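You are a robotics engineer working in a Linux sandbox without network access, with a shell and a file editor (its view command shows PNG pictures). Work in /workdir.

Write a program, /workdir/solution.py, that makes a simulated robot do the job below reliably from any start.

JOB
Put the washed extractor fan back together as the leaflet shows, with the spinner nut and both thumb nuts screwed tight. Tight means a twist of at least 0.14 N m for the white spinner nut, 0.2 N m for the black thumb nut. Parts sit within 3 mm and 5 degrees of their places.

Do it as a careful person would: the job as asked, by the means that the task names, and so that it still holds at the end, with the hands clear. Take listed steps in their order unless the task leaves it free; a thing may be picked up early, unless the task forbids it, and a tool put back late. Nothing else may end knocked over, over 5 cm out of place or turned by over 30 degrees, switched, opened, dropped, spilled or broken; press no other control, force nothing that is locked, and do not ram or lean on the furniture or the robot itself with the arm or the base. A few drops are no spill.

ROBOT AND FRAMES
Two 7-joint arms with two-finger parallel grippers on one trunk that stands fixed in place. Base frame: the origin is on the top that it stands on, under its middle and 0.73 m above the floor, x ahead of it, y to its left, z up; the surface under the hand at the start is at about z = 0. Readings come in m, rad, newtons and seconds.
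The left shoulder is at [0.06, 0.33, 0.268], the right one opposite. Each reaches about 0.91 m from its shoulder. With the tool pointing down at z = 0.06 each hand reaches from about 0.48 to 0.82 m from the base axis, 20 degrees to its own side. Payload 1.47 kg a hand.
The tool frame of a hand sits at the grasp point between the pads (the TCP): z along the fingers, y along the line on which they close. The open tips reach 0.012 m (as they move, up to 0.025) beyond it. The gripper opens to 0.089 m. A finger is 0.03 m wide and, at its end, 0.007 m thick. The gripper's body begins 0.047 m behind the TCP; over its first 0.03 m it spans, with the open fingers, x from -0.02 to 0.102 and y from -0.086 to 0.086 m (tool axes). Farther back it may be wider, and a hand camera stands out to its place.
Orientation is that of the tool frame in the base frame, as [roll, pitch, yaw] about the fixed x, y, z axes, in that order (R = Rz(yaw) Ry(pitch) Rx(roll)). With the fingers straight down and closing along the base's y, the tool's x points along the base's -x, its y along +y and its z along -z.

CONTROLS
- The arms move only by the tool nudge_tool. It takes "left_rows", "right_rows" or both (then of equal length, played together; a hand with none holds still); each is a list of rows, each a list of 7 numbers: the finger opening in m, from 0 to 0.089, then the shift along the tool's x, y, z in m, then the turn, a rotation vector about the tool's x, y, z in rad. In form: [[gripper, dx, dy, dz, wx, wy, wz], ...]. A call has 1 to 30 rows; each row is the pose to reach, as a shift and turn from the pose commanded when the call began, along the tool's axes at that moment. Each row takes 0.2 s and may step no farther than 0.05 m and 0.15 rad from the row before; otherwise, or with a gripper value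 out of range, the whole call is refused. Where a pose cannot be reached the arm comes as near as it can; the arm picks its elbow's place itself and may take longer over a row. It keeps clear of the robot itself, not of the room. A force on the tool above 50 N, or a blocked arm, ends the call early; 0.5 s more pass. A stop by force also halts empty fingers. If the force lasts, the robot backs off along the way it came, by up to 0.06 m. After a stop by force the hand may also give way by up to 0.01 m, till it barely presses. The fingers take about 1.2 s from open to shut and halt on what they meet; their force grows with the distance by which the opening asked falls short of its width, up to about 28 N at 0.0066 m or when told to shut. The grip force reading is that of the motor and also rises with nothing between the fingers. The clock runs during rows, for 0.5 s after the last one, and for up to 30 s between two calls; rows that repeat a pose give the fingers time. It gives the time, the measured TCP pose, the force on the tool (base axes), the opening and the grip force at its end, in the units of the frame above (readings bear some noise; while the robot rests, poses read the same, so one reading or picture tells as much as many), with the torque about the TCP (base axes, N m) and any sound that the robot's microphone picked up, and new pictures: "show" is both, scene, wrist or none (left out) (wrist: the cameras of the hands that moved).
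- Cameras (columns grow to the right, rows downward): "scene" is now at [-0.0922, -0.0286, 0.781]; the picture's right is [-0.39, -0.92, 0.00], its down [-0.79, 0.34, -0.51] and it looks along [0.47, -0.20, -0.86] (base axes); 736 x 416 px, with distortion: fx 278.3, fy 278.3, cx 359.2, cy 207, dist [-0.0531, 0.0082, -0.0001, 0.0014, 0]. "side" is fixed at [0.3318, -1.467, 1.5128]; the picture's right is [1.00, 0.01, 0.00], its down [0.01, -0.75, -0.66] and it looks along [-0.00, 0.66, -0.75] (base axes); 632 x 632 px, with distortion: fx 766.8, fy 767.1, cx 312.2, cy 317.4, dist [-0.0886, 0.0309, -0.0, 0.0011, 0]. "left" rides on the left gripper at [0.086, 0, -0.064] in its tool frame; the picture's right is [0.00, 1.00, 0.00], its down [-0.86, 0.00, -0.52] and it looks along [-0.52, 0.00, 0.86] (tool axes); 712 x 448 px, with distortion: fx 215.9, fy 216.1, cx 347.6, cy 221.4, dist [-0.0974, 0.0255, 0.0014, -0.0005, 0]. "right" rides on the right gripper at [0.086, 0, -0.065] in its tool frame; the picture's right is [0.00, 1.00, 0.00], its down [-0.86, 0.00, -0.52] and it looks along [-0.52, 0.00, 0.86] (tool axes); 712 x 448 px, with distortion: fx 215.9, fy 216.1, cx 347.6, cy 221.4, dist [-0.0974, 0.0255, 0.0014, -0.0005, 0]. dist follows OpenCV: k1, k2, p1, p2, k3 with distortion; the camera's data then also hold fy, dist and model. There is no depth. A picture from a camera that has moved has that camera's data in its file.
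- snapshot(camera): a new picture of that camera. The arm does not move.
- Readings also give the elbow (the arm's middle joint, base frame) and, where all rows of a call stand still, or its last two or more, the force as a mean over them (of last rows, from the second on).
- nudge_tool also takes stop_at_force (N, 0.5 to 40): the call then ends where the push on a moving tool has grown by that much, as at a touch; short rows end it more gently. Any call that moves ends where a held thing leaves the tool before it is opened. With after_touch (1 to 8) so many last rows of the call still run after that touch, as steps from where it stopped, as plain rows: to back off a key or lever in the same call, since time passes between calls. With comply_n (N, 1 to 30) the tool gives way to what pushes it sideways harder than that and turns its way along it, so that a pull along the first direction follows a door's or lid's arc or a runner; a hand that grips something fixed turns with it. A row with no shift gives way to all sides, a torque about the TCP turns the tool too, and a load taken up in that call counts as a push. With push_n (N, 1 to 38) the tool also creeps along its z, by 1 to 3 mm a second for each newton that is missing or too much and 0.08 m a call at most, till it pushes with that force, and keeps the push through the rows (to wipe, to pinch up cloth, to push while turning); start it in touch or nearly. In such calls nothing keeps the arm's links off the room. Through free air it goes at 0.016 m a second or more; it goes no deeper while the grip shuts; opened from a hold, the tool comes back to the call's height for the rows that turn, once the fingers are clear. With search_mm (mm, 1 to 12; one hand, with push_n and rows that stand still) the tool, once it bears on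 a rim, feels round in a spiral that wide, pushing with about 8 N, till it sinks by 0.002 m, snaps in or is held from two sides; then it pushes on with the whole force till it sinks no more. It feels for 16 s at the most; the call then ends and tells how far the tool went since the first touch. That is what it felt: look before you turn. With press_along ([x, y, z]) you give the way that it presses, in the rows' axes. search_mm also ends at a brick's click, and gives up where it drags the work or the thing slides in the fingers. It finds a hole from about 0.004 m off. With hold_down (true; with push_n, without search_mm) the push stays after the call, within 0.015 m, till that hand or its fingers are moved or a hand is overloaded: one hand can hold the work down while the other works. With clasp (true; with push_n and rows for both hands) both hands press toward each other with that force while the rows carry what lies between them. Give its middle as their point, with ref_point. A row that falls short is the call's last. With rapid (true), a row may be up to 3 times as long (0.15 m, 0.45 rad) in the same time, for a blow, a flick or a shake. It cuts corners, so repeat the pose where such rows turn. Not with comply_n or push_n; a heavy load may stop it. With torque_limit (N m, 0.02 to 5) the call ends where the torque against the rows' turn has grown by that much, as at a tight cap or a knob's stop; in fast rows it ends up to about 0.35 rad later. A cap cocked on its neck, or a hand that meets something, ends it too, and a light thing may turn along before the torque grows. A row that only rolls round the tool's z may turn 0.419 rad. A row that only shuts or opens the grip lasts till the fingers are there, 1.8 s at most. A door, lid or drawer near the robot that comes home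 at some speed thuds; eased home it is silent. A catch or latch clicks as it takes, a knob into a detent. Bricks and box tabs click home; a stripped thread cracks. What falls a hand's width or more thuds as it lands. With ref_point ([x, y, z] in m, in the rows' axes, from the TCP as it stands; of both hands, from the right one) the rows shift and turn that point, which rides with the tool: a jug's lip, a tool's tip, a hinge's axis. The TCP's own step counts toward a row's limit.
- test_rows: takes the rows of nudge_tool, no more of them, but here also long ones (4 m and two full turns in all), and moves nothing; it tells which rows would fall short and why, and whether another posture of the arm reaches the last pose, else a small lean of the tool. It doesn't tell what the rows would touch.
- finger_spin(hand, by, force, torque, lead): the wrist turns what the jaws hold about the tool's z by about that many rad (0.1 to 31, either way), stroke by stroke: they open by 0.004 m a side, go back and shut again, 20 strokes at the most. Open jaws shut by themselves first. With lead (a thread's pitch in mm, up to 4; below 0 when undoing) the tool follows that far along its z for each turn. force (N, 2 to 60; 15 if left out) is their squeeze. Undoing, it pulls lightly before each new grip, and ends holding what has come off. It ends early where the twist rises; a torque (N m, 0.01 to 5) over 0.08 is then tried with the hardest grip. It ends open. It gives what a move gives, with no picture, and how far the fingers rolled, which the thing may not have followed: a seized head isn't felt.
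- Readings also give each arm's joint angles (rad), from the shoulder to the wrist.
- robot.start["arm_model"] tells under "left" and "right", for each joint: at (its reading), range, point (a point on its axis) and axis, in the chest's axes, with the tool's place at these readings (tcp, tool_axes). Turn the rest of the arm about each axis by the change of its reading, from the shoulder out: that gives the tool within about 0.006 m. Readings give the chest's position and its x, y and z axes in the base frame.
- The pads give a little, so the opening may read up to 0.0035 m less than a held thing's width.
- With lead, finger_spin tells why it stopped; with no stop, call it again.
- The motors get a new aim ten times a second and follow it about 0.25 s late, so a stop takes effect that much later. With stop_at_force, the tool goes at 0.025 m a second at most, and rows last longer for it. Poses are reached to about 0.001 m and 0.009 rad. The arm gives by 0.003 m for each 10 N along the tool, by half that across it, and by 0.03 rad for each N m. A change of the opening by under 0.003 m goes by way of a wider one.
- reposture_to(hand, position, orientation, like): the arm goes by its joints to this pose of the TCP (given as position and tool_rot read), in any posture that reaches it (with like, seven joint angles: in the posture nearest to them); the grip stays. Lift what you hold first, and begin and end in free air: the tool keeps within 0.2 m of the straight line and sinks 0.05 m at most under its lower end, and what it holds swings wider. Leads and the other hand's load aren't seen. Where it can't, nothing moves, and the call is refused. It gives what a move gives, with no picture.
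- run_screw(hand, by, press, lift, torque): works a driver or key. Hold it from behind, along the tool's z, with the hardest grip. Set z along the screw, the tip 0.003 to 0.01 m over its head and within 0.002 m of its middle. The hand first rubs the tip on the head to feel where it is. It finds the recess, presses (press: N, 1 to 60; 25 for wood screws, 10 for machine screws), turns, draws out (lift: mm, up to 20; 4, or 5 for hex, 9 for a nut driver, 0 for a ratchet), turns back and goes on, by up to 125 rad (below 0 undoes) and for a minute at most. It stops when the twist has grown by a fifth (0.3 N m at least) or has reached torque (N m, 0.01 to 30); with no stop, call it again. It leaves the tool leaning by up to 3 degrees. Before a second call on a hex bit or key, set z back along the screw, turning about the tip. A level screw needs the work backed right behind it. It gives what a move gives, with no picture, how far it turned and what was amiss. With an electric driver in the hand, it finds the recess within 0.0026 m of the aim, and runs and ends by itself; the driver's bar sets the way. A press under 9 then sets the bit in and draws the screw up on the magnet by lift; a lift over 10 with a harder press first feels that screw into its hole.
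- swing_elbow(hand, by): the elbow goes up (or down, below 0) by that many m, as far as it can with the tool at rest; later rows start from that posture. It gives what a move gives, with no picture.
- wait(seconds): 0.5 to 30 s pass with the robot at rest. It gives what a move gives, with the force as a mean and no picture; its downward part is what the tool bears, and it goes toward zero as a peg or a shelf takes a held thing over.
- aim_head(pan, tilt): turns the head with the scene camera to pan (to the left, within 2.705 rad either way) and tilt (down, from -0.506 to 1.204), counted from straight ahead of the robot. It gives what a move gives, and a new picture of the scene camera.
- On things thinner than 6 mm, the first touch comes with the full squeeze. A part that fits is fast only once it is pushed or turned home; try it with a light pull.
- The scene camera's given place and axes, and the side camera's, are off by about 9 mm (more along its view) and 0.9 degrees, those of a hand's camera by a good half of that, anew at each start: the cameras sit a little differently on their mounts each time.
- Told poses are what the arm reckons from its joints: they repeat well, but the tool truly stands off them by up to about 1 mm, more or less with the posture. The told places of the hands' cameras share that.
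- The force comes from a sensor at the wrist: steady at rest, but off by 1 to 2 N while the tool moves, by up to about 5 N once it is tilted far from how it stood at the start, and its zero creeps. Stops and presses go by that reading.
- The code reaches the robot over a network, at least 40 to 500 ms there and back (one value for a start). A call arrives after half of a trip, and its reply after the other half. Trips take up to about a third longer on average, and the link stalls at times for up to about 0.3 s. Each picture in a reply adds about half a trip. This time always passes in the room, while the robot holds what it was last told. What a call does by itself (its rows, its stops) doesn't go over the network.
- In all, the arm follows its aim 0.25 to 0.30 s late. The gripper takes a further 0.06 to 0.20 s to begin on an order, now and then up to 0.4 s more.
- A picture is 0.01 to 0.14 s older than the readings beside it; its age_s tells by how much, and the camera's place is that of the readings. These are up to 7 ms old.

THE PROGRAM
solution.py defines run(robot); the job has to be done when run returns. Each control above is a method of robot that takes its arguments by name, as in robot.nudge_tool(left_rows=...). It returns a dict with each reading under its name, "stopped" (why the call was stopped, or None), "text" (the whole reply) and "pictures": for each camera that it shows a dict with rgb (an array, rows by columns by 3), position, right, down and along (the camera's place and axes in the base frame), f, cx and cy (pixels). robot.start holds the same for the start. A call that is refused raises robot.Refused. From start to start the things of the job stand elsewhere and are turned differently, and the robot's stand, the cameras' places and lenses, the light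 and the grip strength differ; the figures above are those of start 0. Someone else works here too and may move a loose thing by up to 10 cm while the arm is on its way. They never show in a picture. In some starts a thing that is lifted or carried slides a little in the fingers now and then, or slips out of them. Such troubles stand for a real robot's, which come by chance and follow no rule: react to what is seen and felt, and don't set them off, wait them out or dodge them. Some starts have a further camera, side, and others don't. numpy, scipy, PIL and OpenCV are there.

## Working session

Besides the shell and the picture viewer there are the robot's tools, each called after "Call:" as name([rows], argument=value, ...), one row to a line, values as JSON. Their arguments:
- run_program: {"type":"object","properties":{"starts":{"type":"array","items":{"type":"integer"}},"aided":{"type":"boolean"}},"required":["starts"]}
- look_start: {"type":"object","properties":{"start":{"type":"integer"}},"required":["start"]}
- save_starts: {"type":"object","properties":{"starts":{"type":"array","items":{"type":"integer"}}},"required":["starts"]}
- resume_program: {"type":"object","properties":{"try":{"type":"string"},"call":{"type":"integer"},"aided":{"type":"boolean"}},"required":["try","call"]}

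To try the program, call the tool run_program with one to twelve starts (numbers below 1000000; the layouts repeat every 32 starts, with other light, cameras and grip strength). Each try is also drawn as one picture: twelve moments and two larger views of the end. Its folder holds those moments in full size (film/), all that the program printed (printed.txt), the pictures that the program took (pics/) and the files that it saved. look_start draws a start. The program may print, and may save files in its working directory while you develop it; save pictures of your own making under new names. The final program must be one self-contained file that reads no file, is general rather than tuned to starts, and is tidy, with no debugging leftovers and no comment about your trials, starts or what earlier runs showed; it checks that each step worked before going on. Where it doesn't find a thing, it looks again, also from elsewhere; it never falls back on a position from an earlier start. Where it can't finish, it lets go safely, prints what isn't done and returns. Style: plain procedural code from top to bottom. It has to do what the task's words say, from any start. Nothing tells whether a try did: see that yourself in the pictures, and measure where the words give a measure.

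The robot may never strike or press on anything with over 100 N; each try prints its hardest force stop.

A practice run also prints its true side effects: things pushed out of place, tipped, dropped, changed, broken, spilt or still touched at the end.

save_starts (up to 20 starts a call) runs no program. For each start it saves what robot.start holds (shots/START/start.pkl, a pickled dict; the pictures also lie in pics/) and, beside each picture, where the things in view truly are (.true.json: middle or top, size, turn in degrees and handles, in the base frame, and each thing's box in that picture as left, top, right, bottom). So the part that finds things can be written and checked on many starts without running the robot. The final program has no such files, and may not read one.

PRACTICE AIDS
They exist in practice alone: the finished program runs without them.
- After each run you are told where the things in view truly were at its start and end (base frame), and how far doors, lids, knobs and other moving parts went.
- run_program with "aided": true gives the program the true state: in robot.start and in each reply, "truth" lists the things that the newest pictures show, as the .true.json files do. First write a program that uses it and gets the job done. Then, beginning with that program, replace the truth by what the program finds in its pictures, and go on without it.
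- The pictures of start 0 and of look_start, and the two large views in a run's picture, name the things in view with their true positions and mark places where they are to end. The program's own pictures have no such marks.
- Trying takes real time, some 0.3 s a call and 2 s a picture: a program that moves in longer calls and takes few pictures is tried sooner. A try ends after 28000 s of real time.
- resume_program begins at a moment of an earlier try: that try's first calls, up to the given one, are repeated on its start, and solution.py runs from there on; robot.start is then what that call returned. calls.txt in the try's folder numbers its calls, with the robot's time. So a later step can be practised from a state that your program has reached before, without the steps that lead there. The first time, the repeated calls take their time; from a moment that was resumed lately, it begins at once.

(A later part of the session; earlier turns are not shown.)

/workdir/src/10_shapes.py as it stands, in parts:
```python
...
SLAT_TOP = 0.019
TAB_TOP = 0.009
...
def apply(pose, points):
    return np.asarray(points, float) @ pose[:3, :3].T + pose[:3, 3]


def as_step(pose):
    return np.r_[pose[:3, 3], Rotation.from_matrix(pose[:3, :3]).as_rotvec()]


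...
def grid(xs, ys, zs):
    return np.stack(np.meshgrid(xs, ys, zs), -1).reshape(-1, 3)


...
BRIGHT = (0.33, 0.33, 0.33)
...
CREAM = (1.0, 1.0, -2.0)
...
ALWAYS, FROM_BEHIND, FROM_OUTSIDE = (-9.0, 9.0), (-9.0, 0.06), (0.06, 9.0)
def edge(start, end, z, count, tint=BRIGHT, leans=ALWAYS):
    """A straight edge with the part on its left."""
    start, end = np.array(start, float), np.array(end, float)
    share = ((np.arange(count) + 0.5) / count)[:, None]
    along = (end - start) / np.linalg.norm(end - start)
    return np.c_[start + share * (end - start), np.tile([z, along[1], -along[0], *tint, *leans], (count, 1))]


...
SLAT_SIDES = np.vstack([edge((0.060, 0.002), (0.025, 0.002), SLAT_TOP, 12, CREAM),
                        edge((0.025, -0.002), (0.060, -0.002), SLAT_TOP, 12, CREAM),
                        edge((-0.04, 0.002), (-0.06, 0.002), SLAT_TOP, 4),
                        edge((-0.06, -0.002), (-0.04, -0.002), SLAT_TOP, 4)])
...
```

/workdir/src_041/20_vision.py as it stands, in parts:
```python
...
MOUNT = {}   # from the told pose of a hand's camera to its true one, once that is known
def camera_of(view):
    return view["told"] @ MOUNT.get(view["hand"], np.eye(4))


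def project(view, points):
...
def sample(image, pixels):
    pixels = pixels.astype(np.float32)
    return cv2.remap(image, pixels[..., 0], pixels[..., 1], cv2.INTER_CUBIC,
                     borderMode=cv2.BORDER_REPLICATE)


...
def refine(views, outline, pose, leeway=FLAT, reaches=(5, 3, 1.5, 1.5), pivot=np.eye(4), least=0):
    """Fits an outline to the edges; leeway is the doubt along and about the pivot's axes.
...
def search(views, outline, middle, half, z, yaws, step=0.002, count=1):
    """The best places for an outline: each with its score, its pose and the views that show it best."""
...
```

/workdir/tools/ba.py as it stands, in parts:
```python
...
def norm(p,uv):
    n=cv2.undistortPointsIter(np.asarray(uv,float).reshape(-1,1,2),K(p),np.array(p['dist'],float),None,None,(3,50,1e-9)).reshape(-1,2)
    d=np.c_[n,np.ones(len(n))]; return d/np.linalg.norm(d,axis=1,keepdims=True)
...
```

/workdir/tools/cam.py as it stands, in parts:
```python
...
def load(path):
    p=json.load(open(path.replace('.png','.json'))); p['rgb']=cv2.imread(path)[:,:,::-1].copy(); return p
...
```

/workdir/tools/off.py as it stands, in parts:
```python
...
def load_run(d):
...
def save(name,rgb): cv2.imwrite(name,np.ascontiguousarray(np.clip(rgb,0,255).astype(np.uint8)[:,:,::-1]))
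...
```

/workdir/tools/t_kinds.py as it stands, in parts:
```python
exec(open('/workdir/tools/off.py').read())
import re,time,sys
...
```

View /tmp/a.png

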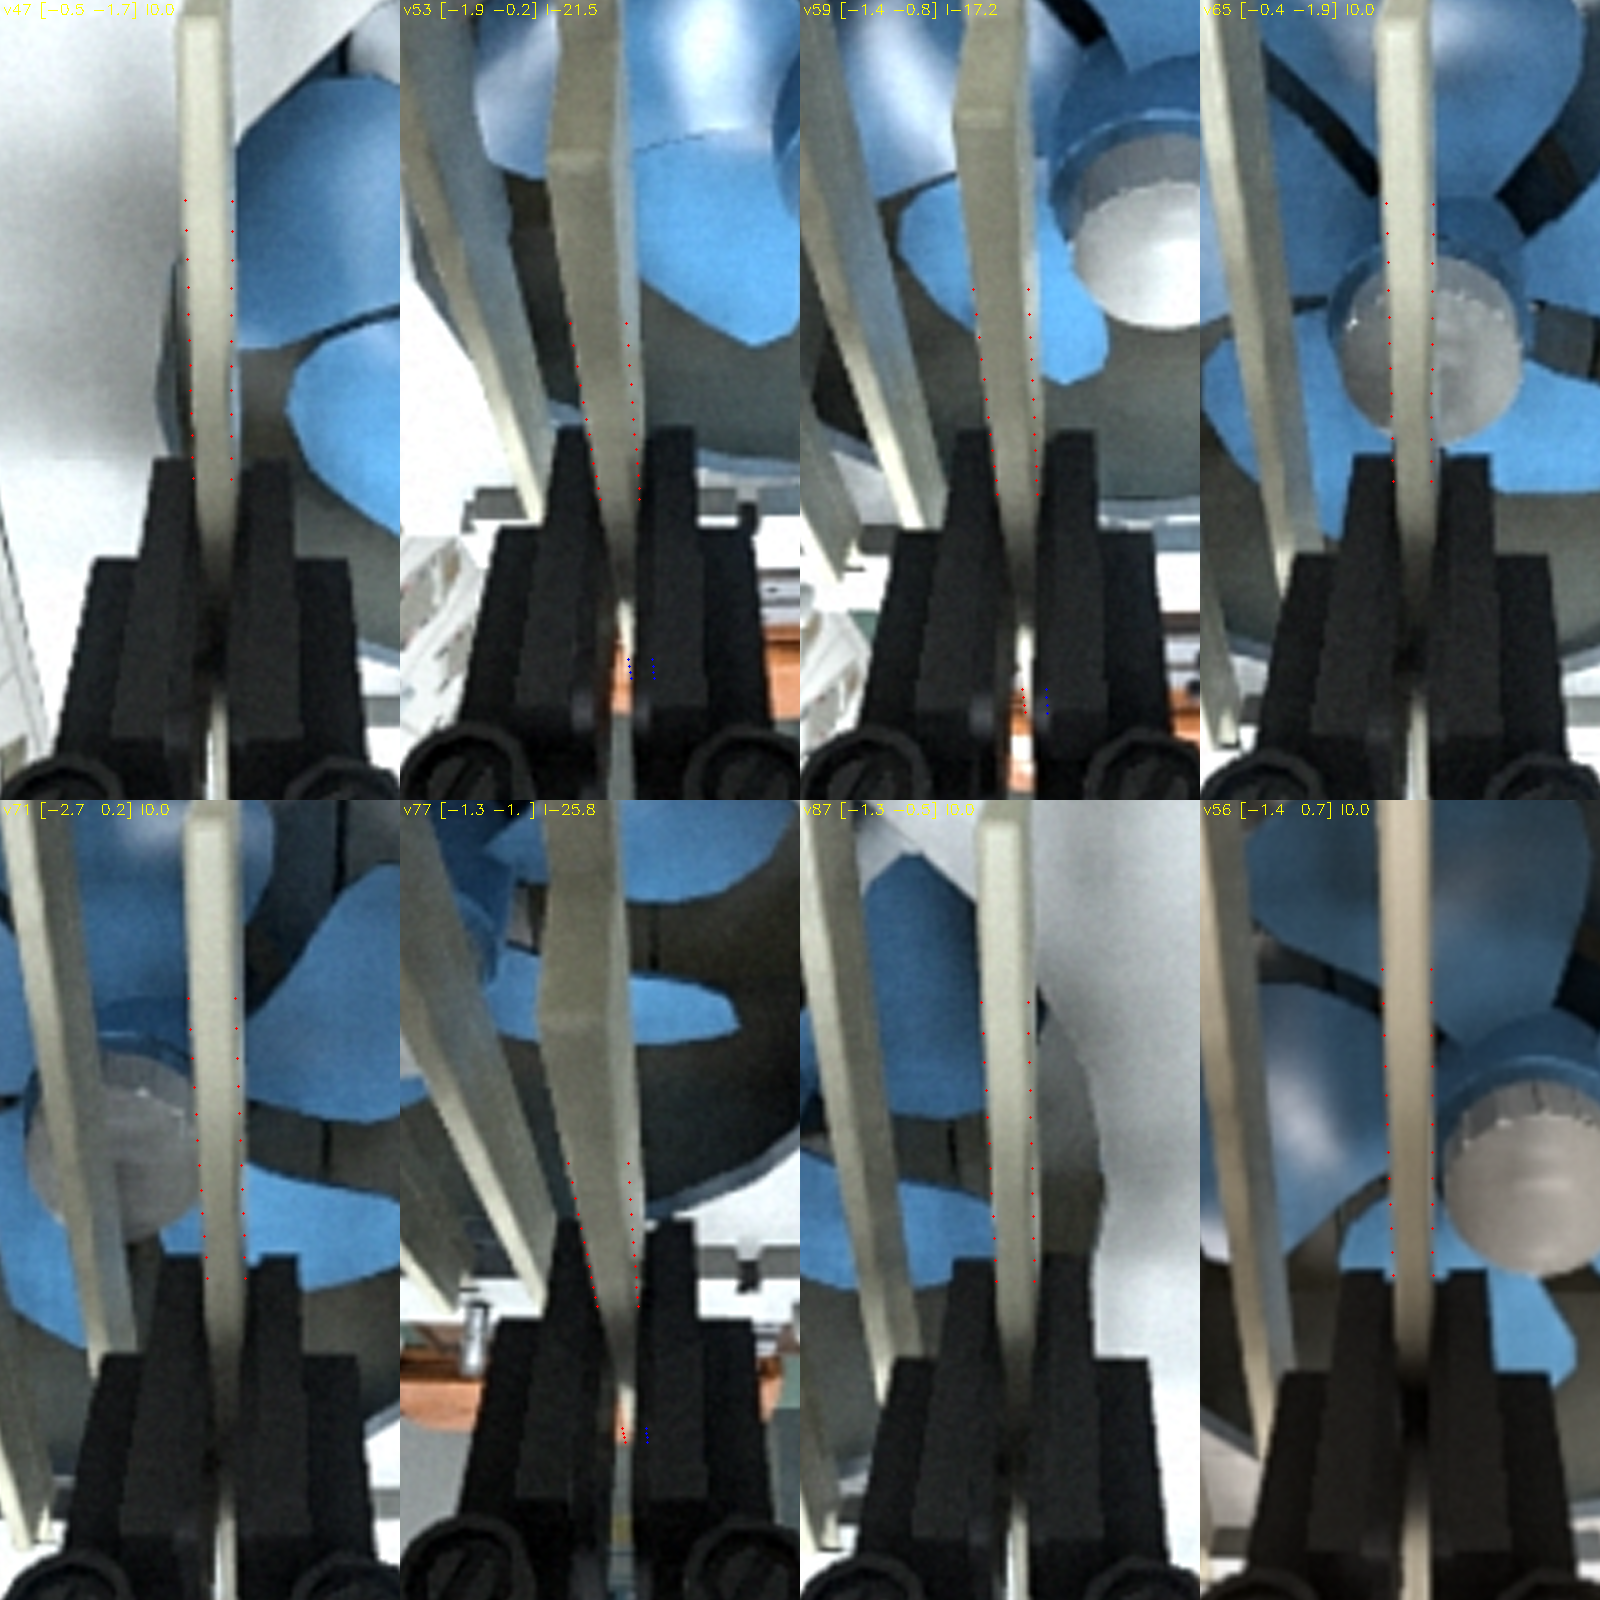

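```bash
cd /workdir && cat > /tmp/t3.py <<'E'
exec(open('/workdir/tools/off.py').read())
R=pickle.load(open('/tmp/slatR.pkl','rb'))
D=[]
for run in sorted({r['run'] for r in R}):
    V=load_run(run)
    for r in R:
        if r['run']==run and r['first']:
            v=V[r['v']]; T=v['tool']
            yaw=np.radians(r['n'][3]); ny=np.array([-np.sin(yaw),np.cos(yaw),0]); y=T[:3,1]*np.sign(T[:3,1]@ny)
            x=np.cross(y,[0,0,1]); x/=np.linalg.norm(x); P=np.eye(4); P[:3,:3]=np.c_[x,y,np.cross(x,y)]
            p=r['n'][:3]/1000; P[:3,3]=p-y*((p-T[:3,3])@y)
            D.append(dict(r=r,v={k:x for k,x in v.items() if k!='rgb'},P=P))
for d in D: d['v']['image']=d['v']['image'].astype(np.float16)
pickle.dump(D,open('/tmp/slatD.pkl','wb'))
print(len(D))
E
python3 /tmp/t3.py
cat > /tmp/t4.py <<'E'
exec(open('/workdir/tools/off.py').read())
D=pickle.load(open('/tmp/slatD.pkl','rb'))
def sides(a,b,n,tint=CREAM,z=SLAT_TOP,leans=ALWAYS): return np.vstack([edge((b,0.002),(a,0.002),z,n,tint,leans),edge((a,-0.002),(b,-0.002),z,n,tint,leans)])
FAR=sides(-0.06,-0.04,4,BRIGHT)
def fit(view,P,O,ly=0.003):
    pose=refine([view],O,P,(0,0.003,0,0,0,0),(6,3))[0]
    return refine([view],O,pose,(0,0.003,0,0,0,ly),(3,2))[0]
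def eye_y(view,P): return apply(np.linalg.inv(P),camera_of(view)[:3,3])[1]
VAR={
 'cur':lambda v,P:fit(v,P,SLAT_SIDES),
 'near72':lambda v,P:fit(v,P,sides(0.02,0.072,16)),
 'near72 tight':lambda v,P:fit(v,P,sides(0.02,0.072,16),0.0007),
 'near72+far':lambda v,P:fit(v,P,np.vstack([sides(0.02,0.072,16),FAR])),
 'gated':lambda v,P:fit(v,P,np.vstack([sides(0.02,0.072,16),FAR]) if abs(eye_y(v,P))<0.003 else sides(0.02,0.072,16),0.003 if abs(eye_y(v,P))<0.003 else 0.0007),
 'cur tight':lambda v,P:fit(v,P,SLAT_SIDES,0.0007),
 'noyaw':lambda v,P:fit(v,P,sides(0.02,0.072,16),0.0),
}
out={k:[] for k in VAR}; ey=[]
for d in D:
    v={**d['v'],'image':d['v']['image'].astype(np.float32),'gap':0.012}; MOUNT[v['hand']]=v['mount']
    ey.append(eye_y(v,d['P'])*1000)
    for k,f in VAR.items():
        s=as_step(np.linalg.inv(d['P'])@f(v,d['P'])); out[k].append([(s[1]+0.084*s[5])*1000,(s[1]-0.084*s[5])*1000])
runs=np.array([d['r']['run']+d['v']['hand'] for d in D]); ey=np.array(ey)
pickle.dump((out,runs,ey),open('/tmp/slatO.pkl','wb'))
for k,o in out.items():
    o=np.array(o); dev=np.vstack([o[runs==r]-np.median(o[runs==r],axis=0) for r in set(runs) if (runs==r).sum()>3])
    print(k.ljust(14),'rms near/far',np.round(np.sqrt((dev**2).mean(0)),2),'>1mm',(abs(dev)>1).sum(0),'max',np.round(abs(dev).max(0),1),'mean',np.round(o.mean(0),2),'sd',np.round(o.std(0),2))
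for r in sorted(set(runs)):
    if (runs==r).sum()>3: print(r[:3],r[9:-5].ljust(5),f'ey {ey[runs==r].mean():+.1f}',' | '.join('%+.1f %+.1f'%tuple(np.median(np.array(o)[runs==r],axis=0)) for o in out.values()))
E
time python3 /tmp/t4.py
```

```text
251
cur            rms near/far [0.24 0.42] >1mm [0 9] max [1.  3.1] mean [-0.15  0.23] sd [0.87 0.91]
near72         rms near/far [0.23 0.38] >1mm [0 5] max [1.  1.8] mean [-0.12  0.11] sd [0.88 0.86]
near72 tight   rms near/far [0.23 0.34] >1mm [0 7] max [1.  1.7] mean [-0.1   0.02] sd [0.85 0.85]
near72+far     rms near/far [0.22 0.3 ] >1mm [0 5] max [0.9 1.7] mean [-0.14  0.19] sd [0.86 0.9 ]
gated          rms near/far [0.22 0.35] >1mm [0 9] max [0.9 1.7] mean [-0.13  0.14] sd [0.85 0.92]
cur tight      rms near/far [0.24 0.43] >1mm [1 8] max [1.1 4.3] mean [-0.14  0.18] sd [0.86 0.89]
noyaw          rms near/far [0.22 0.22] >1mm [0 0] max [1. 1.] mean [-0.07 -0.07] sd [0.81 0.81]
038 113   ey +2.1 -0.2 -1.0 | -0.4 -0.2 | -0.4 -0.4 | -0.3 -1.0 | -0.3 -1.0 | -0.2 -0.8 | -0.4 -0.4
038 115   ey -0.9 +0.7 +1.1 | +0.8 +0.7 | +0.8 +0.8 | +0.7 +1.1 | +0.7 +1.1 | +0.8 +0.9 | +0.8 +0.8
038 116   ey -3.9 -0.5 +0.2 | -0.4 -0.6 | -0.4 -0.5 | -0.5 +0.2 | -0.4 -0.5 | -0.5 +0.0 | -0.4 -0.4
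038 129   ey -0.6 +0.9 +1.0 | +0.8 +0.8 | +0.8 +0.8 | +0.9 +0.9 | +0.9 +0.9 | +0.8 +0.9 | +0.8 +0.8
038 134   ey +0.6 +0.8 +1.2 | +0.8 +1.0 | +0.9 +1.0 | +0.8 +1.2 | +0.8 +1.2 | +0.8 +1.1 | +0.9 +0.9
038 135   ey +3.4 +0.5 +0.9 | +0.4 +0.9 | +0.5 +0.8 | +0.4 +0.9 | +0.5 +0.8 | +0.6 +0.7 | +0.5 +0.5
038 151   ey -0.0 -0.3 +0.1 | -0.3 -0.1 | -0.2 -0.2 | -0.3 +0.1 | -0.3 +0.1 | -0.3 +0.1 | -0.2 -0.2
038 154   ey -1.9 -0.6 +0.1 | -0.6 -0.1 | -0.5 -0.4 | -0.6 +0.1 | -0.6 +0.1 | -0.6 +0.1 | -0.5 -0.5
038 159   ey -0.2 -0.5 -0.1 | -0.6 -0.0 | -0.5 -0.3 | -0.5 -0.1 | -0.5 -0.1 | -0.5 -0.1 | -0.4 -0.4
038 61    ey -3.4 -1.0 -0.7 | -0.9 -0.7 | -0.9 -0.9 | -1.0 -0.7 | -0.9 -0.9 | -0.9 -0.8 | -0.9 -0.9
038 76    ey -0.2 +0.2 +0.2 | +0.3 +0.1 | +0.3 +0.2 | +0.2 +0.3 | +0.2 +0.3 | +0.2 +0.2 | +0.2 +0.2
038 78    ey -0.0 -0.2 +0.3 | -0.3 +0.6 | -0.3 +0.4 | -0.2 +0.4 | -0.2 +0.4 | -0.2 +0.3 | -0.1 -0.1
039 115   ey -0.9 +0.8 +1.0 | +0.8 +0.6 | +0.8 +0.7 | +0.8 +0.9 | +0.8 +0.9 | +0.8 +0.8 | +0.8 +0.8
039 129   ey -0.8 +0.5 +0.9 | +0.6 +0.7 | +0.6 +0.6 | +0.6 +0.9 | +0.6 +0.9 | +0.6 +0.9 | +0.6 +0.6
039 151   ey -0.1 -0.4 +0.2 | -0.4 +0.1 | -0.4 -0.1 | -0.4 +0.2 | -0.4 +0.2 | -0.4 +0.2 | -0.3 -0.3
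039 162   ey -2.8 -0.7 -1.3 | -0.4 -2.5 | -0.4 -2.5 | -0.4 -2.4 | -0.4 -2.4 | -0.6 -1.2 | -0.8 -0.8
039 169   ey -0.9 +0.2 +0.9 | +0.2 +0.9 | +0.2 +0.5 | +0.2 +0.9 | +0.2 +0.9 | +0.2 +0.8 | +0.3 +0.3
039 170   ey +1.1 +0.6 -0.4 | +0.4 +0.1 | +0.4 +0.3 | +0.5 -0.3 | +0.5 -0.3 | +0.6 -0.3 | +0.4 +0.4
039 173   ey -2.4 -1.5 -0.9 | -1.7 -0.9 | -1.6 -1.1 | -1.5 -0.9 | -1.5 -0.9 | -1.5 -0.9 | -1.4 -1.4
039 181   ey -4.3 +0.6 -0.9 | +0.8 -0.8 | +0.4 -0.0 | +0.8 -1.0 | +0.4 -0.0 | +0.4 +0.1 | +0.3 +0.3
039 185   ey -6.0 +0.6 +1.1 | +0.7 +0.7 | +0.7 +0.7 | +0.6 +1.1 | +0.7 +0.7 | +0.7 +0.9 | +0.7 +0.7
039 187   ey -2.7 -1.3 -0.2 | -1.3 -0.3 | -1.3 -0.5 | -1.3 -0.2 | -1.3 -0.2 | -1.3 -0.2 | -1.1 -1.1
039 190   ey +3.1 +1.3 +0.6 | +1.2 +0.8 | +1.2 +1.1 | +1.3 +0.7 | +1.2 +1.1 | +1.2 +0.9 | +1.1 +1.1
039 76    ey -0.8 -0.2 +0.3 | -0.1 +0.2 | -0.1 -0.0 | -0.2 +0.3 | -0.2 +0.3 | -0.1 +0.2 | -0.1 -0.1
042 1007  ey +2.2 +0.3 +0.3 | +0.0 +1.1 | +0.1 +0.8 | +0.2 +0.4 | +0.2 +0.4 | +0.3 +0.2 | +0.2 +0.2
042 1012  ey -7.5 -2.2 -0.6 | -2.4 -0.4 | -2.3 -0.8 | -2.2 -0.5 | -2.3 -0.8 | -2.1 -1.8 | -2.0 -2.0
042 1016  ey -1.7 -0.4 +0.3 | -0.4 +0.1 | -0.3 -0.2 | -0.4 +0.3 | -0.4 +0.3 | -0.4 +0.3 | -0.2 -0.2
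042 2016  ey -2.0 +0.3 +1.7 | +0.6 +1.0 | +0.5 +0.7 | +0.4 +1.5 | +0.4 +1.5 | +0.3 +1.6 | +0.6 +0.6
042 2018  ey -2.2 +0.4 +1.3 | +0.6 +0.8 | +0.6 +0.6 | +0.4 +1.3 | +0.4 +1.3 | +0.5 +1.2 | +0.6 +0.6
042 2019  ey -3.5 -1.3 -0.0 | -1.2 -0.5 | -1.1 -0.7 | -1.2 -0.2 | -1.1 -0.7 | -1.2 -0.2 | -1.0 -1.0
042 2020  ey -2.2 -1.3 -0.7 | -1.4 -0.6 | -1.4 -0.9 | -1.4 -0.8 | -1.4 -0.8 | -1.3 -0.8 | -1.2 -1.2
042 2021  ey -3.1 -0.8 +0.2 | -0.7 -0.1 | -0.6 -0.5 | -0.7 +0.1 | -0.7 -0.5 | -0.7 +0.1 | -0.6 -0.6
042 2022  ey +5.7 +1.2 +1.2 | +1.1 +1.3 | +1.2 +1.2 | +1.1 +1.2 | +1.2 +1.2 | +1.2 +1.2 | +1.2 +1.2
042 2023  ey -2.1 +0.5 +1.4 | +0.8 +0.4 | +0.7 +0.6 | +0.6 +1.1 | +0.6 +1.1 | +0.5 +1.2 | +0.7 +0.7
042 2024  ey -1.3 -0.5 +0.7 | -0.4 +0.5 | -0.3 +0.2 | -0.5 +0.7 | -0.5 +0.7 | -0.4 +0.6 | -0.2 -0.2
042 2026  ey -0.1 -1.3 -1.3 | -1.3 -1.1 | -1.3 -1.3 | -1.3 -1.3 | -1.3 -1.3 | -1.3 -1.3 | -1.3 -1.3
real	0m45.254s
user	0m44.941s
sys	0m0.404s
```

```bash
cd /workdir && python3 - <<'E'
import re,glob
for f in sorted(sum([glob.glob(f'/workdir/runs/{b}_start*/log.txt') for b in ('035','038','039','040','042')],[])):
    L=open(f).read().split('\n'); name=None; seq=[]
    def flush():
        if name=='slat' and sum(s[0]=='s' for s in seq)>=2: print(f.split('/')[3],' '.join(seq))
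    for l in L:
        m=re.search(r'INSTALL (.*?) \d',l)
        if m: flush(); name=m[1]; seq=[]
        q=re.search(r'(lowered|pushed|searched) (\S+)',l)
        if q: seq.append(q[1][0]+q[2])
        m=re.search(r'in hand \[\s*(\S+)',l)
        if m: seq.append('x'+m[1])
        if 'TROUBLE' in l or 'SKIPPED' in l: seq.append('FAIL')
E
cat > /tmp/t5.py <<'E'
exec(open('/workdir/tools/off.py').read())
D=pickle.load(open('/tmp/slatD.pkl','rb'))
def sides(a,b,n,tint=CREAM,z=SLAT_TOP,leans=ALWAYS): return np.vstack([edge((b,0.002),(a,0.002),z,n,tint,leans),edge((a,-0.002),(b,-0.002),z,n,tint,leans)])
O=np.vstack([sides(0.02,0.072,16),sides(-0.06,-0.04,4,BRIGHT)])
C=[]
xs=np.arange(0.068,0.108,0.00025)
for d in D:
    if d['r']['lean'] or d['v']['hand']=='left': continue
    v={**d['v'],'image':d['v']['image'].astype(np.float32),'gap':0.012}; MOUNT[v['hand']]=v['mount']
    pose=refine([v],O,d['P'],(0,0.003,0,0,0,0),(6,3))[0]; pose=refine([v],O,pose,(0,0.003,0,0,0,0.003),(3,2))[0]
    C.append(sample(v["image"], project(v, apply(pose, grid(xs, [-0.001, 0, 0.001], [TAB_TOP])))[None]).reshape(3,-1,3).mean(0))
pickle.dump(C,open('/tmp/slatC.pkl','wb'))
for k in (60,150,300,1000):
  for half in (8,14):
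    for win in (0.0165,0.006):
      for blue in (0,1):
        e=[];st=[]
        for c in C:
            steps=np.convolve(c@CREAM/(c.mean(1)+k)*(170+k)/230,np.repeat([-1,1],half),'valid')/half
            if blue: steps[maximum_filter1d(steps,2*half+1)>0.25]=0
            x=xs[half:half+len(steps)]-0.088; steps=steps*(abs(x)<win)
            e.append(x[steps.argmax()]*1000); st.append(steps.max())
        e=np.array(e); m=np.median(e)
        print(k,half,win,blue,'n',len(e),'median',round(m,2),'sd',round(e.std(),2),'>1',(abs(e-m)>1).sum(),'>2',(abs(e-m)>2).sum(),'min step',round(min(st),3))
E
python3 /tmp/t5.py
```

```text
040_start198 x11. l8.4 p4.5 p4.4 s3.9 p4.1 s4.0 p4.0 FAIL
040_start223 x0.2 l6.8 p4.8 p4.6 s3.9 p4.0 s4.1 p4.0 FAIL
042_start2016 x1.7 l8.0 p7.9 s3.9 p3.9 s-6.7 FAIL
60 8 0.0165 0 n 229 median 0.5 sd 1.04 >1 14 >2 3 min step 0.084
60 8 0.0165 1 n 229 median 0.5 sd 1.04 >1 14 >2 3 min step 0.084
60 8 0.006 0 n 229 median 0.5 sd 0.46 >1 13 >2 2 min step 0.084
60 8 0.006 1 n 229 median 0.5 sd 0.46 >1 13 >2 2 min step 0.084
60 14 0.0165 0 n 229 median 0.5 sd 0.97 >1 14 >2 4 min step 0.089
60 14 0.0165 1 n 229 median 0.5 sd 0.97 >1 14 >2 4 min step 0.089
60 14 0.006 0 n 229 median 0.5 sd 0.49 >1 14 >2 3 min step 0.062
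60 14 0.006 1 n 229 median 0.5 sd 0.49 >1 14 >2 3 min step 0.062
150 8 0.0165 0 n 229 median 0.5 sd 0.45 >1 13 >2 1 min step 0.085
150 8 0.0165 1 n 229 median 0.5 sd 0.45 >1 13 >2 1 min step 0.085
150 8 0.006 0 n 229 median 0.5 sd 0.45 >1 13 >2 1 min step 0.085
150 8 0.006 1 n 229 median 0.5 sd 0.45 >1 13 >2 1 min step 0.085
150 14 0.0165 0 n 229 median 0.5 sd 0.96 >1 12 >2 4 min step 0.087
150 14 0.0165 1 n 229 median 0.5 sd 0.96 >1 12 >2 4 min step 0.087
150 14 0.006 0 n 229 median 0.5 sd 0.47 >1 12 >2 3 min step 0.059
150 14 0.006 1 n 229 median 0.5 sd 0.47 >1 12 >2 3 min step 0.059
300 8 0.0165 0 n 229 median 0.5 sd 0.43 >1 10 >2 1 min step 0.093
300 8 0.0165 1 n 229 median 0.5 sd 0.43 >1 10 >2 1 min step 0.093
300 8 0.006 0 n 229 median 0.5 sd 0.43 >1 10 >2 1 min step 0.093
300 8 0.006 1 n 229 median 0.5 sd 0.43 >1 10 >2 1 min step 0.093
300 14 0.0165 0 n 229 median 0.5 sd 0.95 >1 11 >2 3 min step 0.084
300 14 0.0165 1 n 229 median 0.5 sd 0.95 >1 11 >2 3 min step 0.084
300 14 0.006 0 n 229 median 0.5 sd 0.45 >1 10 >2 2 min step 0.066
300 14 0.006 1 n 229 median 0.5 sd 0.45 >1 10 >2 2 min step 0.066
1000 8 0.0165 0 n 229 median 0.5 sd 0.44 >1 9 >2 1 min step 0.108
1000 8 0.0165 1 n 229 median 0.5 sd 0.44 >1 9 >2 1 min step 0.108
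1000 8 0.006 0 n 229 median 0.5 sd 0.44 >1 9 >2 1 min step 0.108
1000 8 0.006 1 n 229 median 0.5 sd 0.44 >1 9 >2 1 min step 0.108
1000 14 0.0165 0 n 229 median 0.5 sd 0.45 >1 8 >2 2 min step 0.08
1000 14 0.0165 1 n 229 median 0.5 sd 0.45 >1 8 >2 2 min step 0.08
1000 14 0.006 0 n 229 median 0.5 sd 0.45 >1 8 >2 2 min step 0.08
1000 14 0.006 1 n 229 median 0.5 sd 0.45 >1 8 >2 2 min step 0.08
```

```bash
cd /workdir && python3 - <<'E'
import re,glob
for f in sorted(sum([glob.glob(f'/workdir/runs/{b}_start*/log.txt') for b in ('039','042')],[])):
    L=open(f).read().split('\n'); name=None; seq=[]; out=[]
    for l in L:
        m=re.search(r'INSTALL (.*?) \d',l)
        if m or 'checkpoint' in l:
            if name=='thumb nut' and seq: out.append(' '.join(seq))
            name=m[1] if m else None; seq=[]
        q=re.search(r'(lowered|pushed|searched) (\S+)',l)
        if q: seq.append(q[1][0]+q[2]+('n' if q[1]=='lowered' and 'stop None' in l else ''))
        q=re.search(r'(turned|pulled) \[([^\]]*)\]',l)
        if q: seq.append(q[1][:2]+'%.1f'%(float(q[2].split()[2])-103))
        if 'TROUBLE' in l or 'SKIPPED' in l: seq.append('FAIL')
    print(f.split('/')[3],' | '.join(out))
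E
sed -n 505,630p runs/041_start1016/calls.txt | awk '{printf "%s %.1f %s | ", $1,$2-p,substr($4,1,2); p=$2} END{print ""}' | cut -c1-700; sed -n 655,682p runs/041_start1016/calls.txt | awk '{printf "%s %.1f %s | ", $1,$2-p,substr($4,1,2); p=$2} END{print ""}';  sed -n 575,652p runs/041_start1016/calls.txt | awk '{printf "%s %.1f %s | ", $1,$2-p,substr($4,1,2); p=$2} END{print ""}'
```

```text
039_start115 l5.1 tu4.8 pu4.8 | l10.0 p5.7 tu5.1 pu5.1
039_start129 l10.8 p10.8 s5.5 tu5.2 pu5.2 | l5.3 tu5.0 pu5.0
039_start151 l10.5 p5.3 tu5.0 pu5.0 | l5.8 tu5.4 pu5.4
039_start162 l11.1 p11.1 s5.5 tu5.0 pu5.1 | l11.0 p11.0 s5.4 tu5.2 pu5.2
039_start169 l10.8 p10.8 s5.1 tu5.0 pu5.0 | l10.8 p10.8 s5.1 tu4.7 pu4.7
039_start170 l10.0 p5.3 tu4.9 pu4.9 | l9.7 p5.4 tu4.9 pu4.9
039_start173 l9.9 p5.6 tu5.4 pu5.4 | l5.2 tu4.9 pu5.1
039_start181 l11.8 p11.8 s6.3 tu6.0 pu6.0 | l11.6 p11.5 s6.0 tu5.8 pu5.8
039_start185 l10.3 p10.2 s5.0 tu4.5 pu4.5 | l10.8 p11.1 s5.5 tu5.0 pu5.0
039_start187 FAIL | l9.7 p2.6 tu-0.8 pu0.1 FAIL | l5.5 tu4.9 pu4.9
039_start190 l10.5 p10.5 s5.1 tu4.8 pu4.8 | l10.7 p10.5 s5.0 tu4.5 pu4.5
039_start76 l10.9 p10.8 s5.9 tu5.7 pu5.7 | FAIL | l10.9 p10.9 s5.4 tu5.1 pu5.1
042_start1007 l5.0 tu4.6 pu4.6 | l5.4 tu4.9 pu4.9
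042_start1012 l10.5 p10.5 s5.0 tu4.7 pu4.8 | l10.9 p10.9 s5.3 tu5.1 pu5.1
042_start1016 l5.8 tu5.2 pu5.2 | l5.4 tu4.8 pu4.8
042_start2016 FAIL | l10.9 p10.8 s5.1 tu4.8 pu4.8 | l10.8 p10.8 s5.2 tu4.8 pu4.8
042_start2018 l11.1 p10.7 s5.7 tu5.4 pu5.4 | l11.0 p11.0 s5.6 tu5.3 pu5.3
042_start2019 l5.2 tu4.8 pu4.8 | l10.8 p9.5 s5.0 tu4.7 pu4.8
042_start2020 l10.8 p5.7 tu5.3 pu5.3 | l10.9 p7.3 tu4.9 pu5.0
042_start2021 l9.4 p9.4 s3.5 tu3.2 pu3.2 | l11.1 p11.1 s5.4 tu4.9 pu5.1
042_start2022 l11.0 p10.9 s5.4 tu5.1 pu5.1 | l11.3 p11.2 s5.6 tu5.5 pu5.6
042_start2023 l10.6 p9.9 s5.1 tu4.9 pu5.0 | l5.0 tu4.6 pu4.6
042_start2024 l10.7 p5.4 tu5.0 pu5.0 | l10.9 p10.8 s5.3 tu4.8 pu4.8
042_start2026 l10.8 p5.6 tu5.1 pu5.1 | l5.2 tu5.0 pu4.9
505 947.6 nu | 506 0.9 nu | 507 0.9 nu | 508 1.7 nu | 509 2.7 nu | 510 1.5 nu | 511 2.2 nu | 512 0.9 nu | 513 1.9 nu | 514 2.2 nu | 515 2.0 nu | 516 2.2 nu | 517 0.9 nu | 518 1.9 nu | 519 2.5 nu | 520 2.2 nu | 521 2.1 nu | 522 1.0 nu | 523 1.3 nu | 524 2.2 nu | 525 1.1 nu | 526 2.2 nu | 527 0.9 nu | 528 1.0 nu | 529 0.9 nu | 530 1.9 nu | 531 2.9 nu | 532 2.1 nu | 533 2.1 nu | 534 1.0 nu | 535 0.9 nu | 536 1.8 nu | 537 3.4 nu | 538 1.8 nu | 539 2.1 nu | 540 0.9 nu | 541 1.9 nu | 542 2.5 nu | 543 1.7 nu | 544 2.3 nu | 545 1.0 nu | 546 1.8 nu | 547 2.2 nu | 548 1.6 nu | 549 2.2 nu | 550 0.9 nu | 551 1.5 nu | 552 2.7 nu | 553 1.3 nu | 554 1.2 nu | 555 0.9 nu | 556 6.9 fi | 557 1.3 nu | 558 1.8 n
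655 1250.2 nu | 656 1.1 nu | 657 1.4 nu | 658 2.1 nu | 659 1.9 nu | 660 0.2 sn | 661 4.1 nu | 662 1.8 te | 663 2.5 nu | 664 0.2 sn | 665 1.2 nu | 666 2.1 nu | 667 1.5 nu | 668 1.0 nu | 669 2.3 nu | 670 4.8 nu | 671 2.0 nu | 672 0.2 sn | 673 1.4 nu | 674 1.5 nu | 675 2.0 nu | 676 3.9 nu | 677 1.2 nu | 678 1.1 nu | 679 2.1 nu | 680 1.0 nu | 681 1.3 nu | 682 2.7 nu | 
575 1092.6 nu | 576 0.2 sn | 577 8.8 nu | 578 1.5 nu | 579 0.3 sn | 580 2.6 nu | 581 1.2 te | 582 2.8 nu | 583 0.2 sn | 584 1.1 nu | 585 2.2 nu | 586 1.6 nu | 587 0.9 nu | 588 2.3 nu | 589 2.7 te | 590 2.5 nu | 591 2.3 nu | 592 1.3 nu | 593 1.4 nu | 594 2.1 nu | 595 1.5 nu | 596 0.2 sn | 597 3.6 nu | 598 1.4 te | 599 2.1 nu | 600 0.3 sn | 601 1.1 nu | 602 2.1 nu | 603 1.6 nu | 604 0.9 nu | 605 2.3 nu | 606 4.9 nu | 607 2.4 nu | 608 0.2 sn | 609 1.5 nu | 610 1.7 nu | 611 3.9 nu | 612 0.9 nu | 613 4.4 nu | 614 0.2 sn | 615 1.6 nu | 616 0.9 nu | 617 1.0 nu | 618 1.7 nu | 619 3.9 nu | 620 0.9 nu | 621 4.8 nu | 622 0.9 nu | 623 2.2 nu | 624 1.3 nu | 625 1.3 nu | 626 2.1 nu | 627 1.5 nu | 628 0.3 sn | 629 4.3 nu | 630 1.5 te | 631 2.1 nu | 632 0.2 sn | 633 1.2 nu | 634 2.1 nu | 635 1.6 nu | 636 0.9 nu | 637 2.3 nu | 638 4.8 nu | 639 2.3 nu | 640 0.3 sn | 641 1.5 nu | 642 1.7 nu | 643 4.0 nu | 644 1.0 nu | 645 4.3 nu | 646 0.3 sn | 647 1.4 nu | 648 1.7 nu | 649 4.0 nu | 650 0.9 nu | 651 4.9 nu | 652 2.6 nu | 
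```

```bash
cd /workdir && python3 - <<'E'
from PIL import Image, ImageDraw
import glob,os
fs=[f'runs/041_start1016/pics/{n}_right.png' for n in (664,670,697,703,730)]
for s in (1022,1020,1003):
    p=sorted(glob.glob(f'runs/041_start{s}/pics/*_right.png'),key=lambda f:int(os.path.basename(f).split('_')[0])); fs.append(p[-2])
sheet=Image.new('RGB',(4*400,2*520))
for k,f in enumerate(fs):
    im=Image.open(f).convert('RGB').crop((298,205,398,335)).resize((400,520),Image.BICUBIC).point(lambda v:int(255*(v/255)**0.6)); ImageDraw.Draw(im).text((5,5),f[5:],fill=(255,0,0))
    sheet.paste(im,((k%4)*400,(k//4)*520))
sheet.save('/tmp/a.png')
E
```

```text
(no output)
```

View /tmp/a.png

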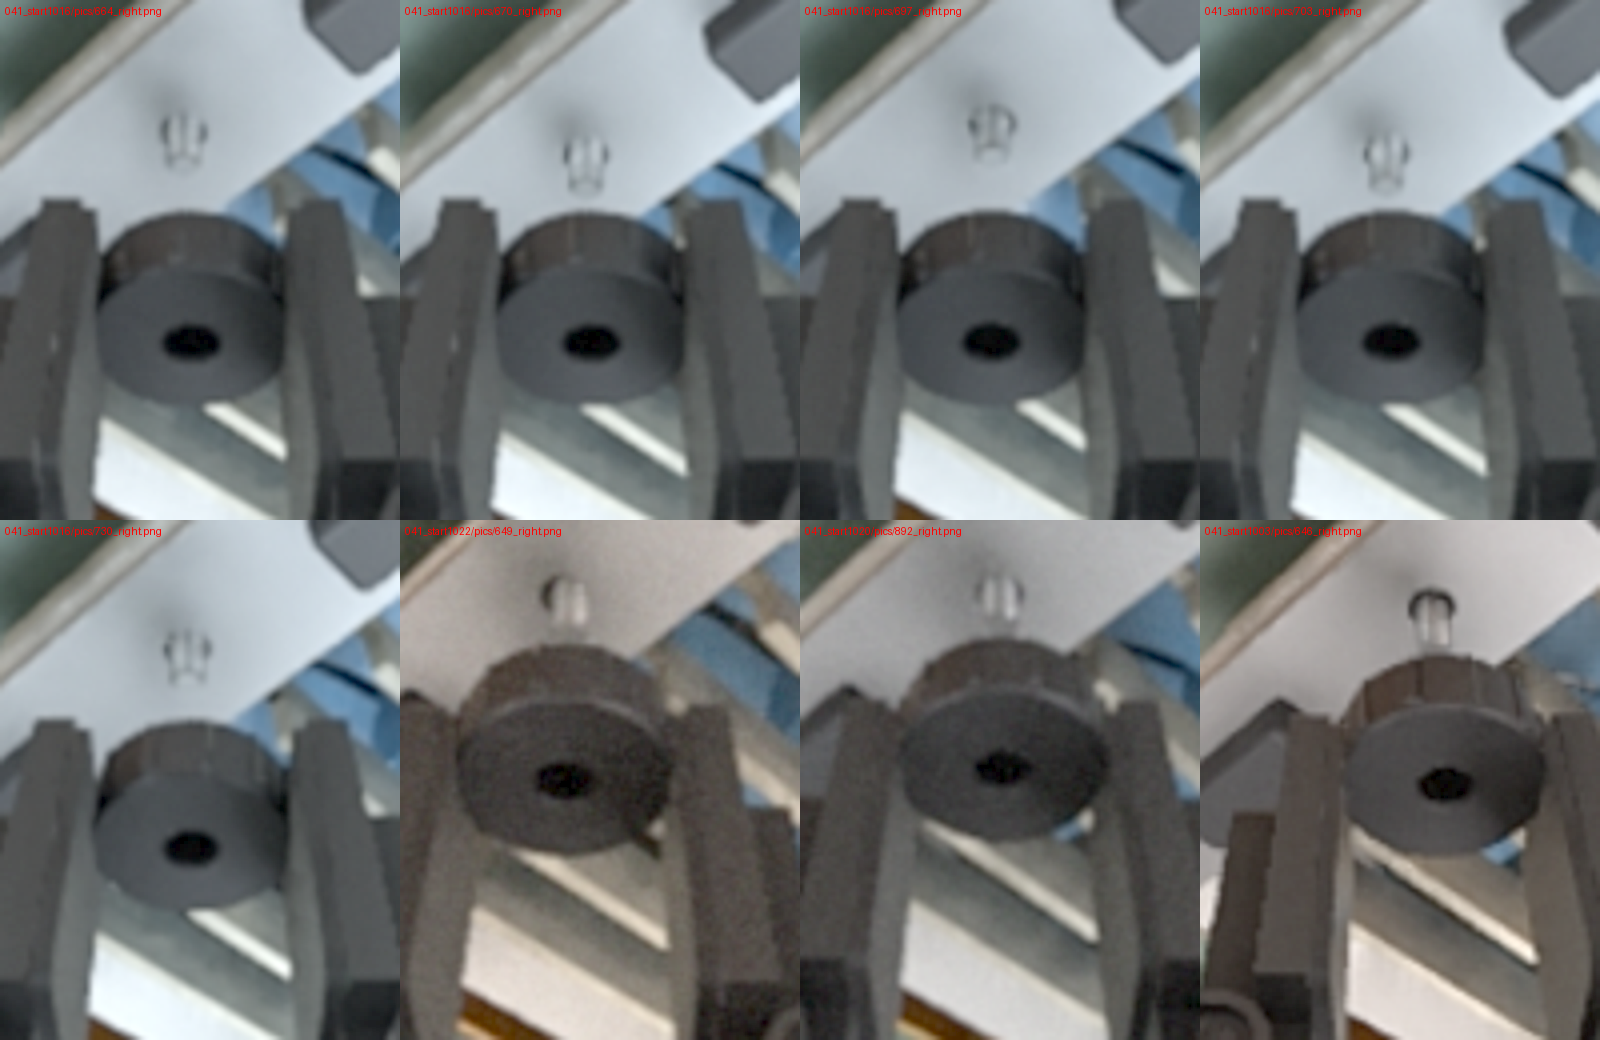

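```bash
cd /workdir && cat runs/041_start1020/printed.txt; python3 - <<'E'
from PIL import Image, ImageDraw
import glob,os
p=sorted(glob.glob(f'runs/041_start1020/pics/*_right.png'),key=lambda f:int(os.path.basename(f).split('_')[0]))
print([int(os.path.basename(f).split('_')[0]) for f in p])
p=[f for f in p if 440<int(os.path.basename(f).split('_')[0])<720]
p=p[-36:]
sheet=Image.new('RGB',(6*300,6*260))
for k,f in enumerate(p):
    im=Image.open(f).convert('RGB').crop((170,40,530,352)).resize((300,260),Image.BICUBIC); ImageDraw.Draw(im).text((5,5),os.path.basename(f),fill=(255,255,0))
    sheet.paste(im,((k%6)*300,(k//6)*260))
sheet.save('/tmp/a.png')
E
```

```text
the slat slipped out of the fingers; trying again
the slat slipped out of the fingers; trying again
the fingers did not get down beside the slat; trying again
the fingers did not get down beside the slat; trying again
the fingers did not close on the slat; trying again
the fingers did not close on the slat; trying again
the fingers did not get down beside the slat; trying again
the fingers did not close on the slat; trying again
the slat is no longer where it was; trying again
the fingers did not close on the slat; trying again
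The fan is put together and its three nuts are tight.
[0, 7, 9, 12, 14, 16, 19, 21, 24, 27, 29, 32, 34, 37, 41, 46, 57, 67, 70, 75, 85, 95, 98, 104, 112, 205, 208, 216, 224, 230, 278, 282, 292, 296, 306, 310, 319, 327, 329, 333, 337, 347, 353, 355, 357, 362, 371, 378, 380, 383, 387, 396, 401, 403, 406, 410, 419, 424, 426, 429, 431, 433, 435, 437, 439, 441, 445, 451, 454, 456, 458, 460, 462, 464, 468, 474, 480, 489, 509, 518, 540, 548, 569, 579, 581, 602, 604, 625, 635, 637, 639, 641, 643, 645, 647, 656, 688, 690, 692, 694, 696, 698, 700, 704, 779, 783, 791, 877, 880, 884, 892, 997]
```

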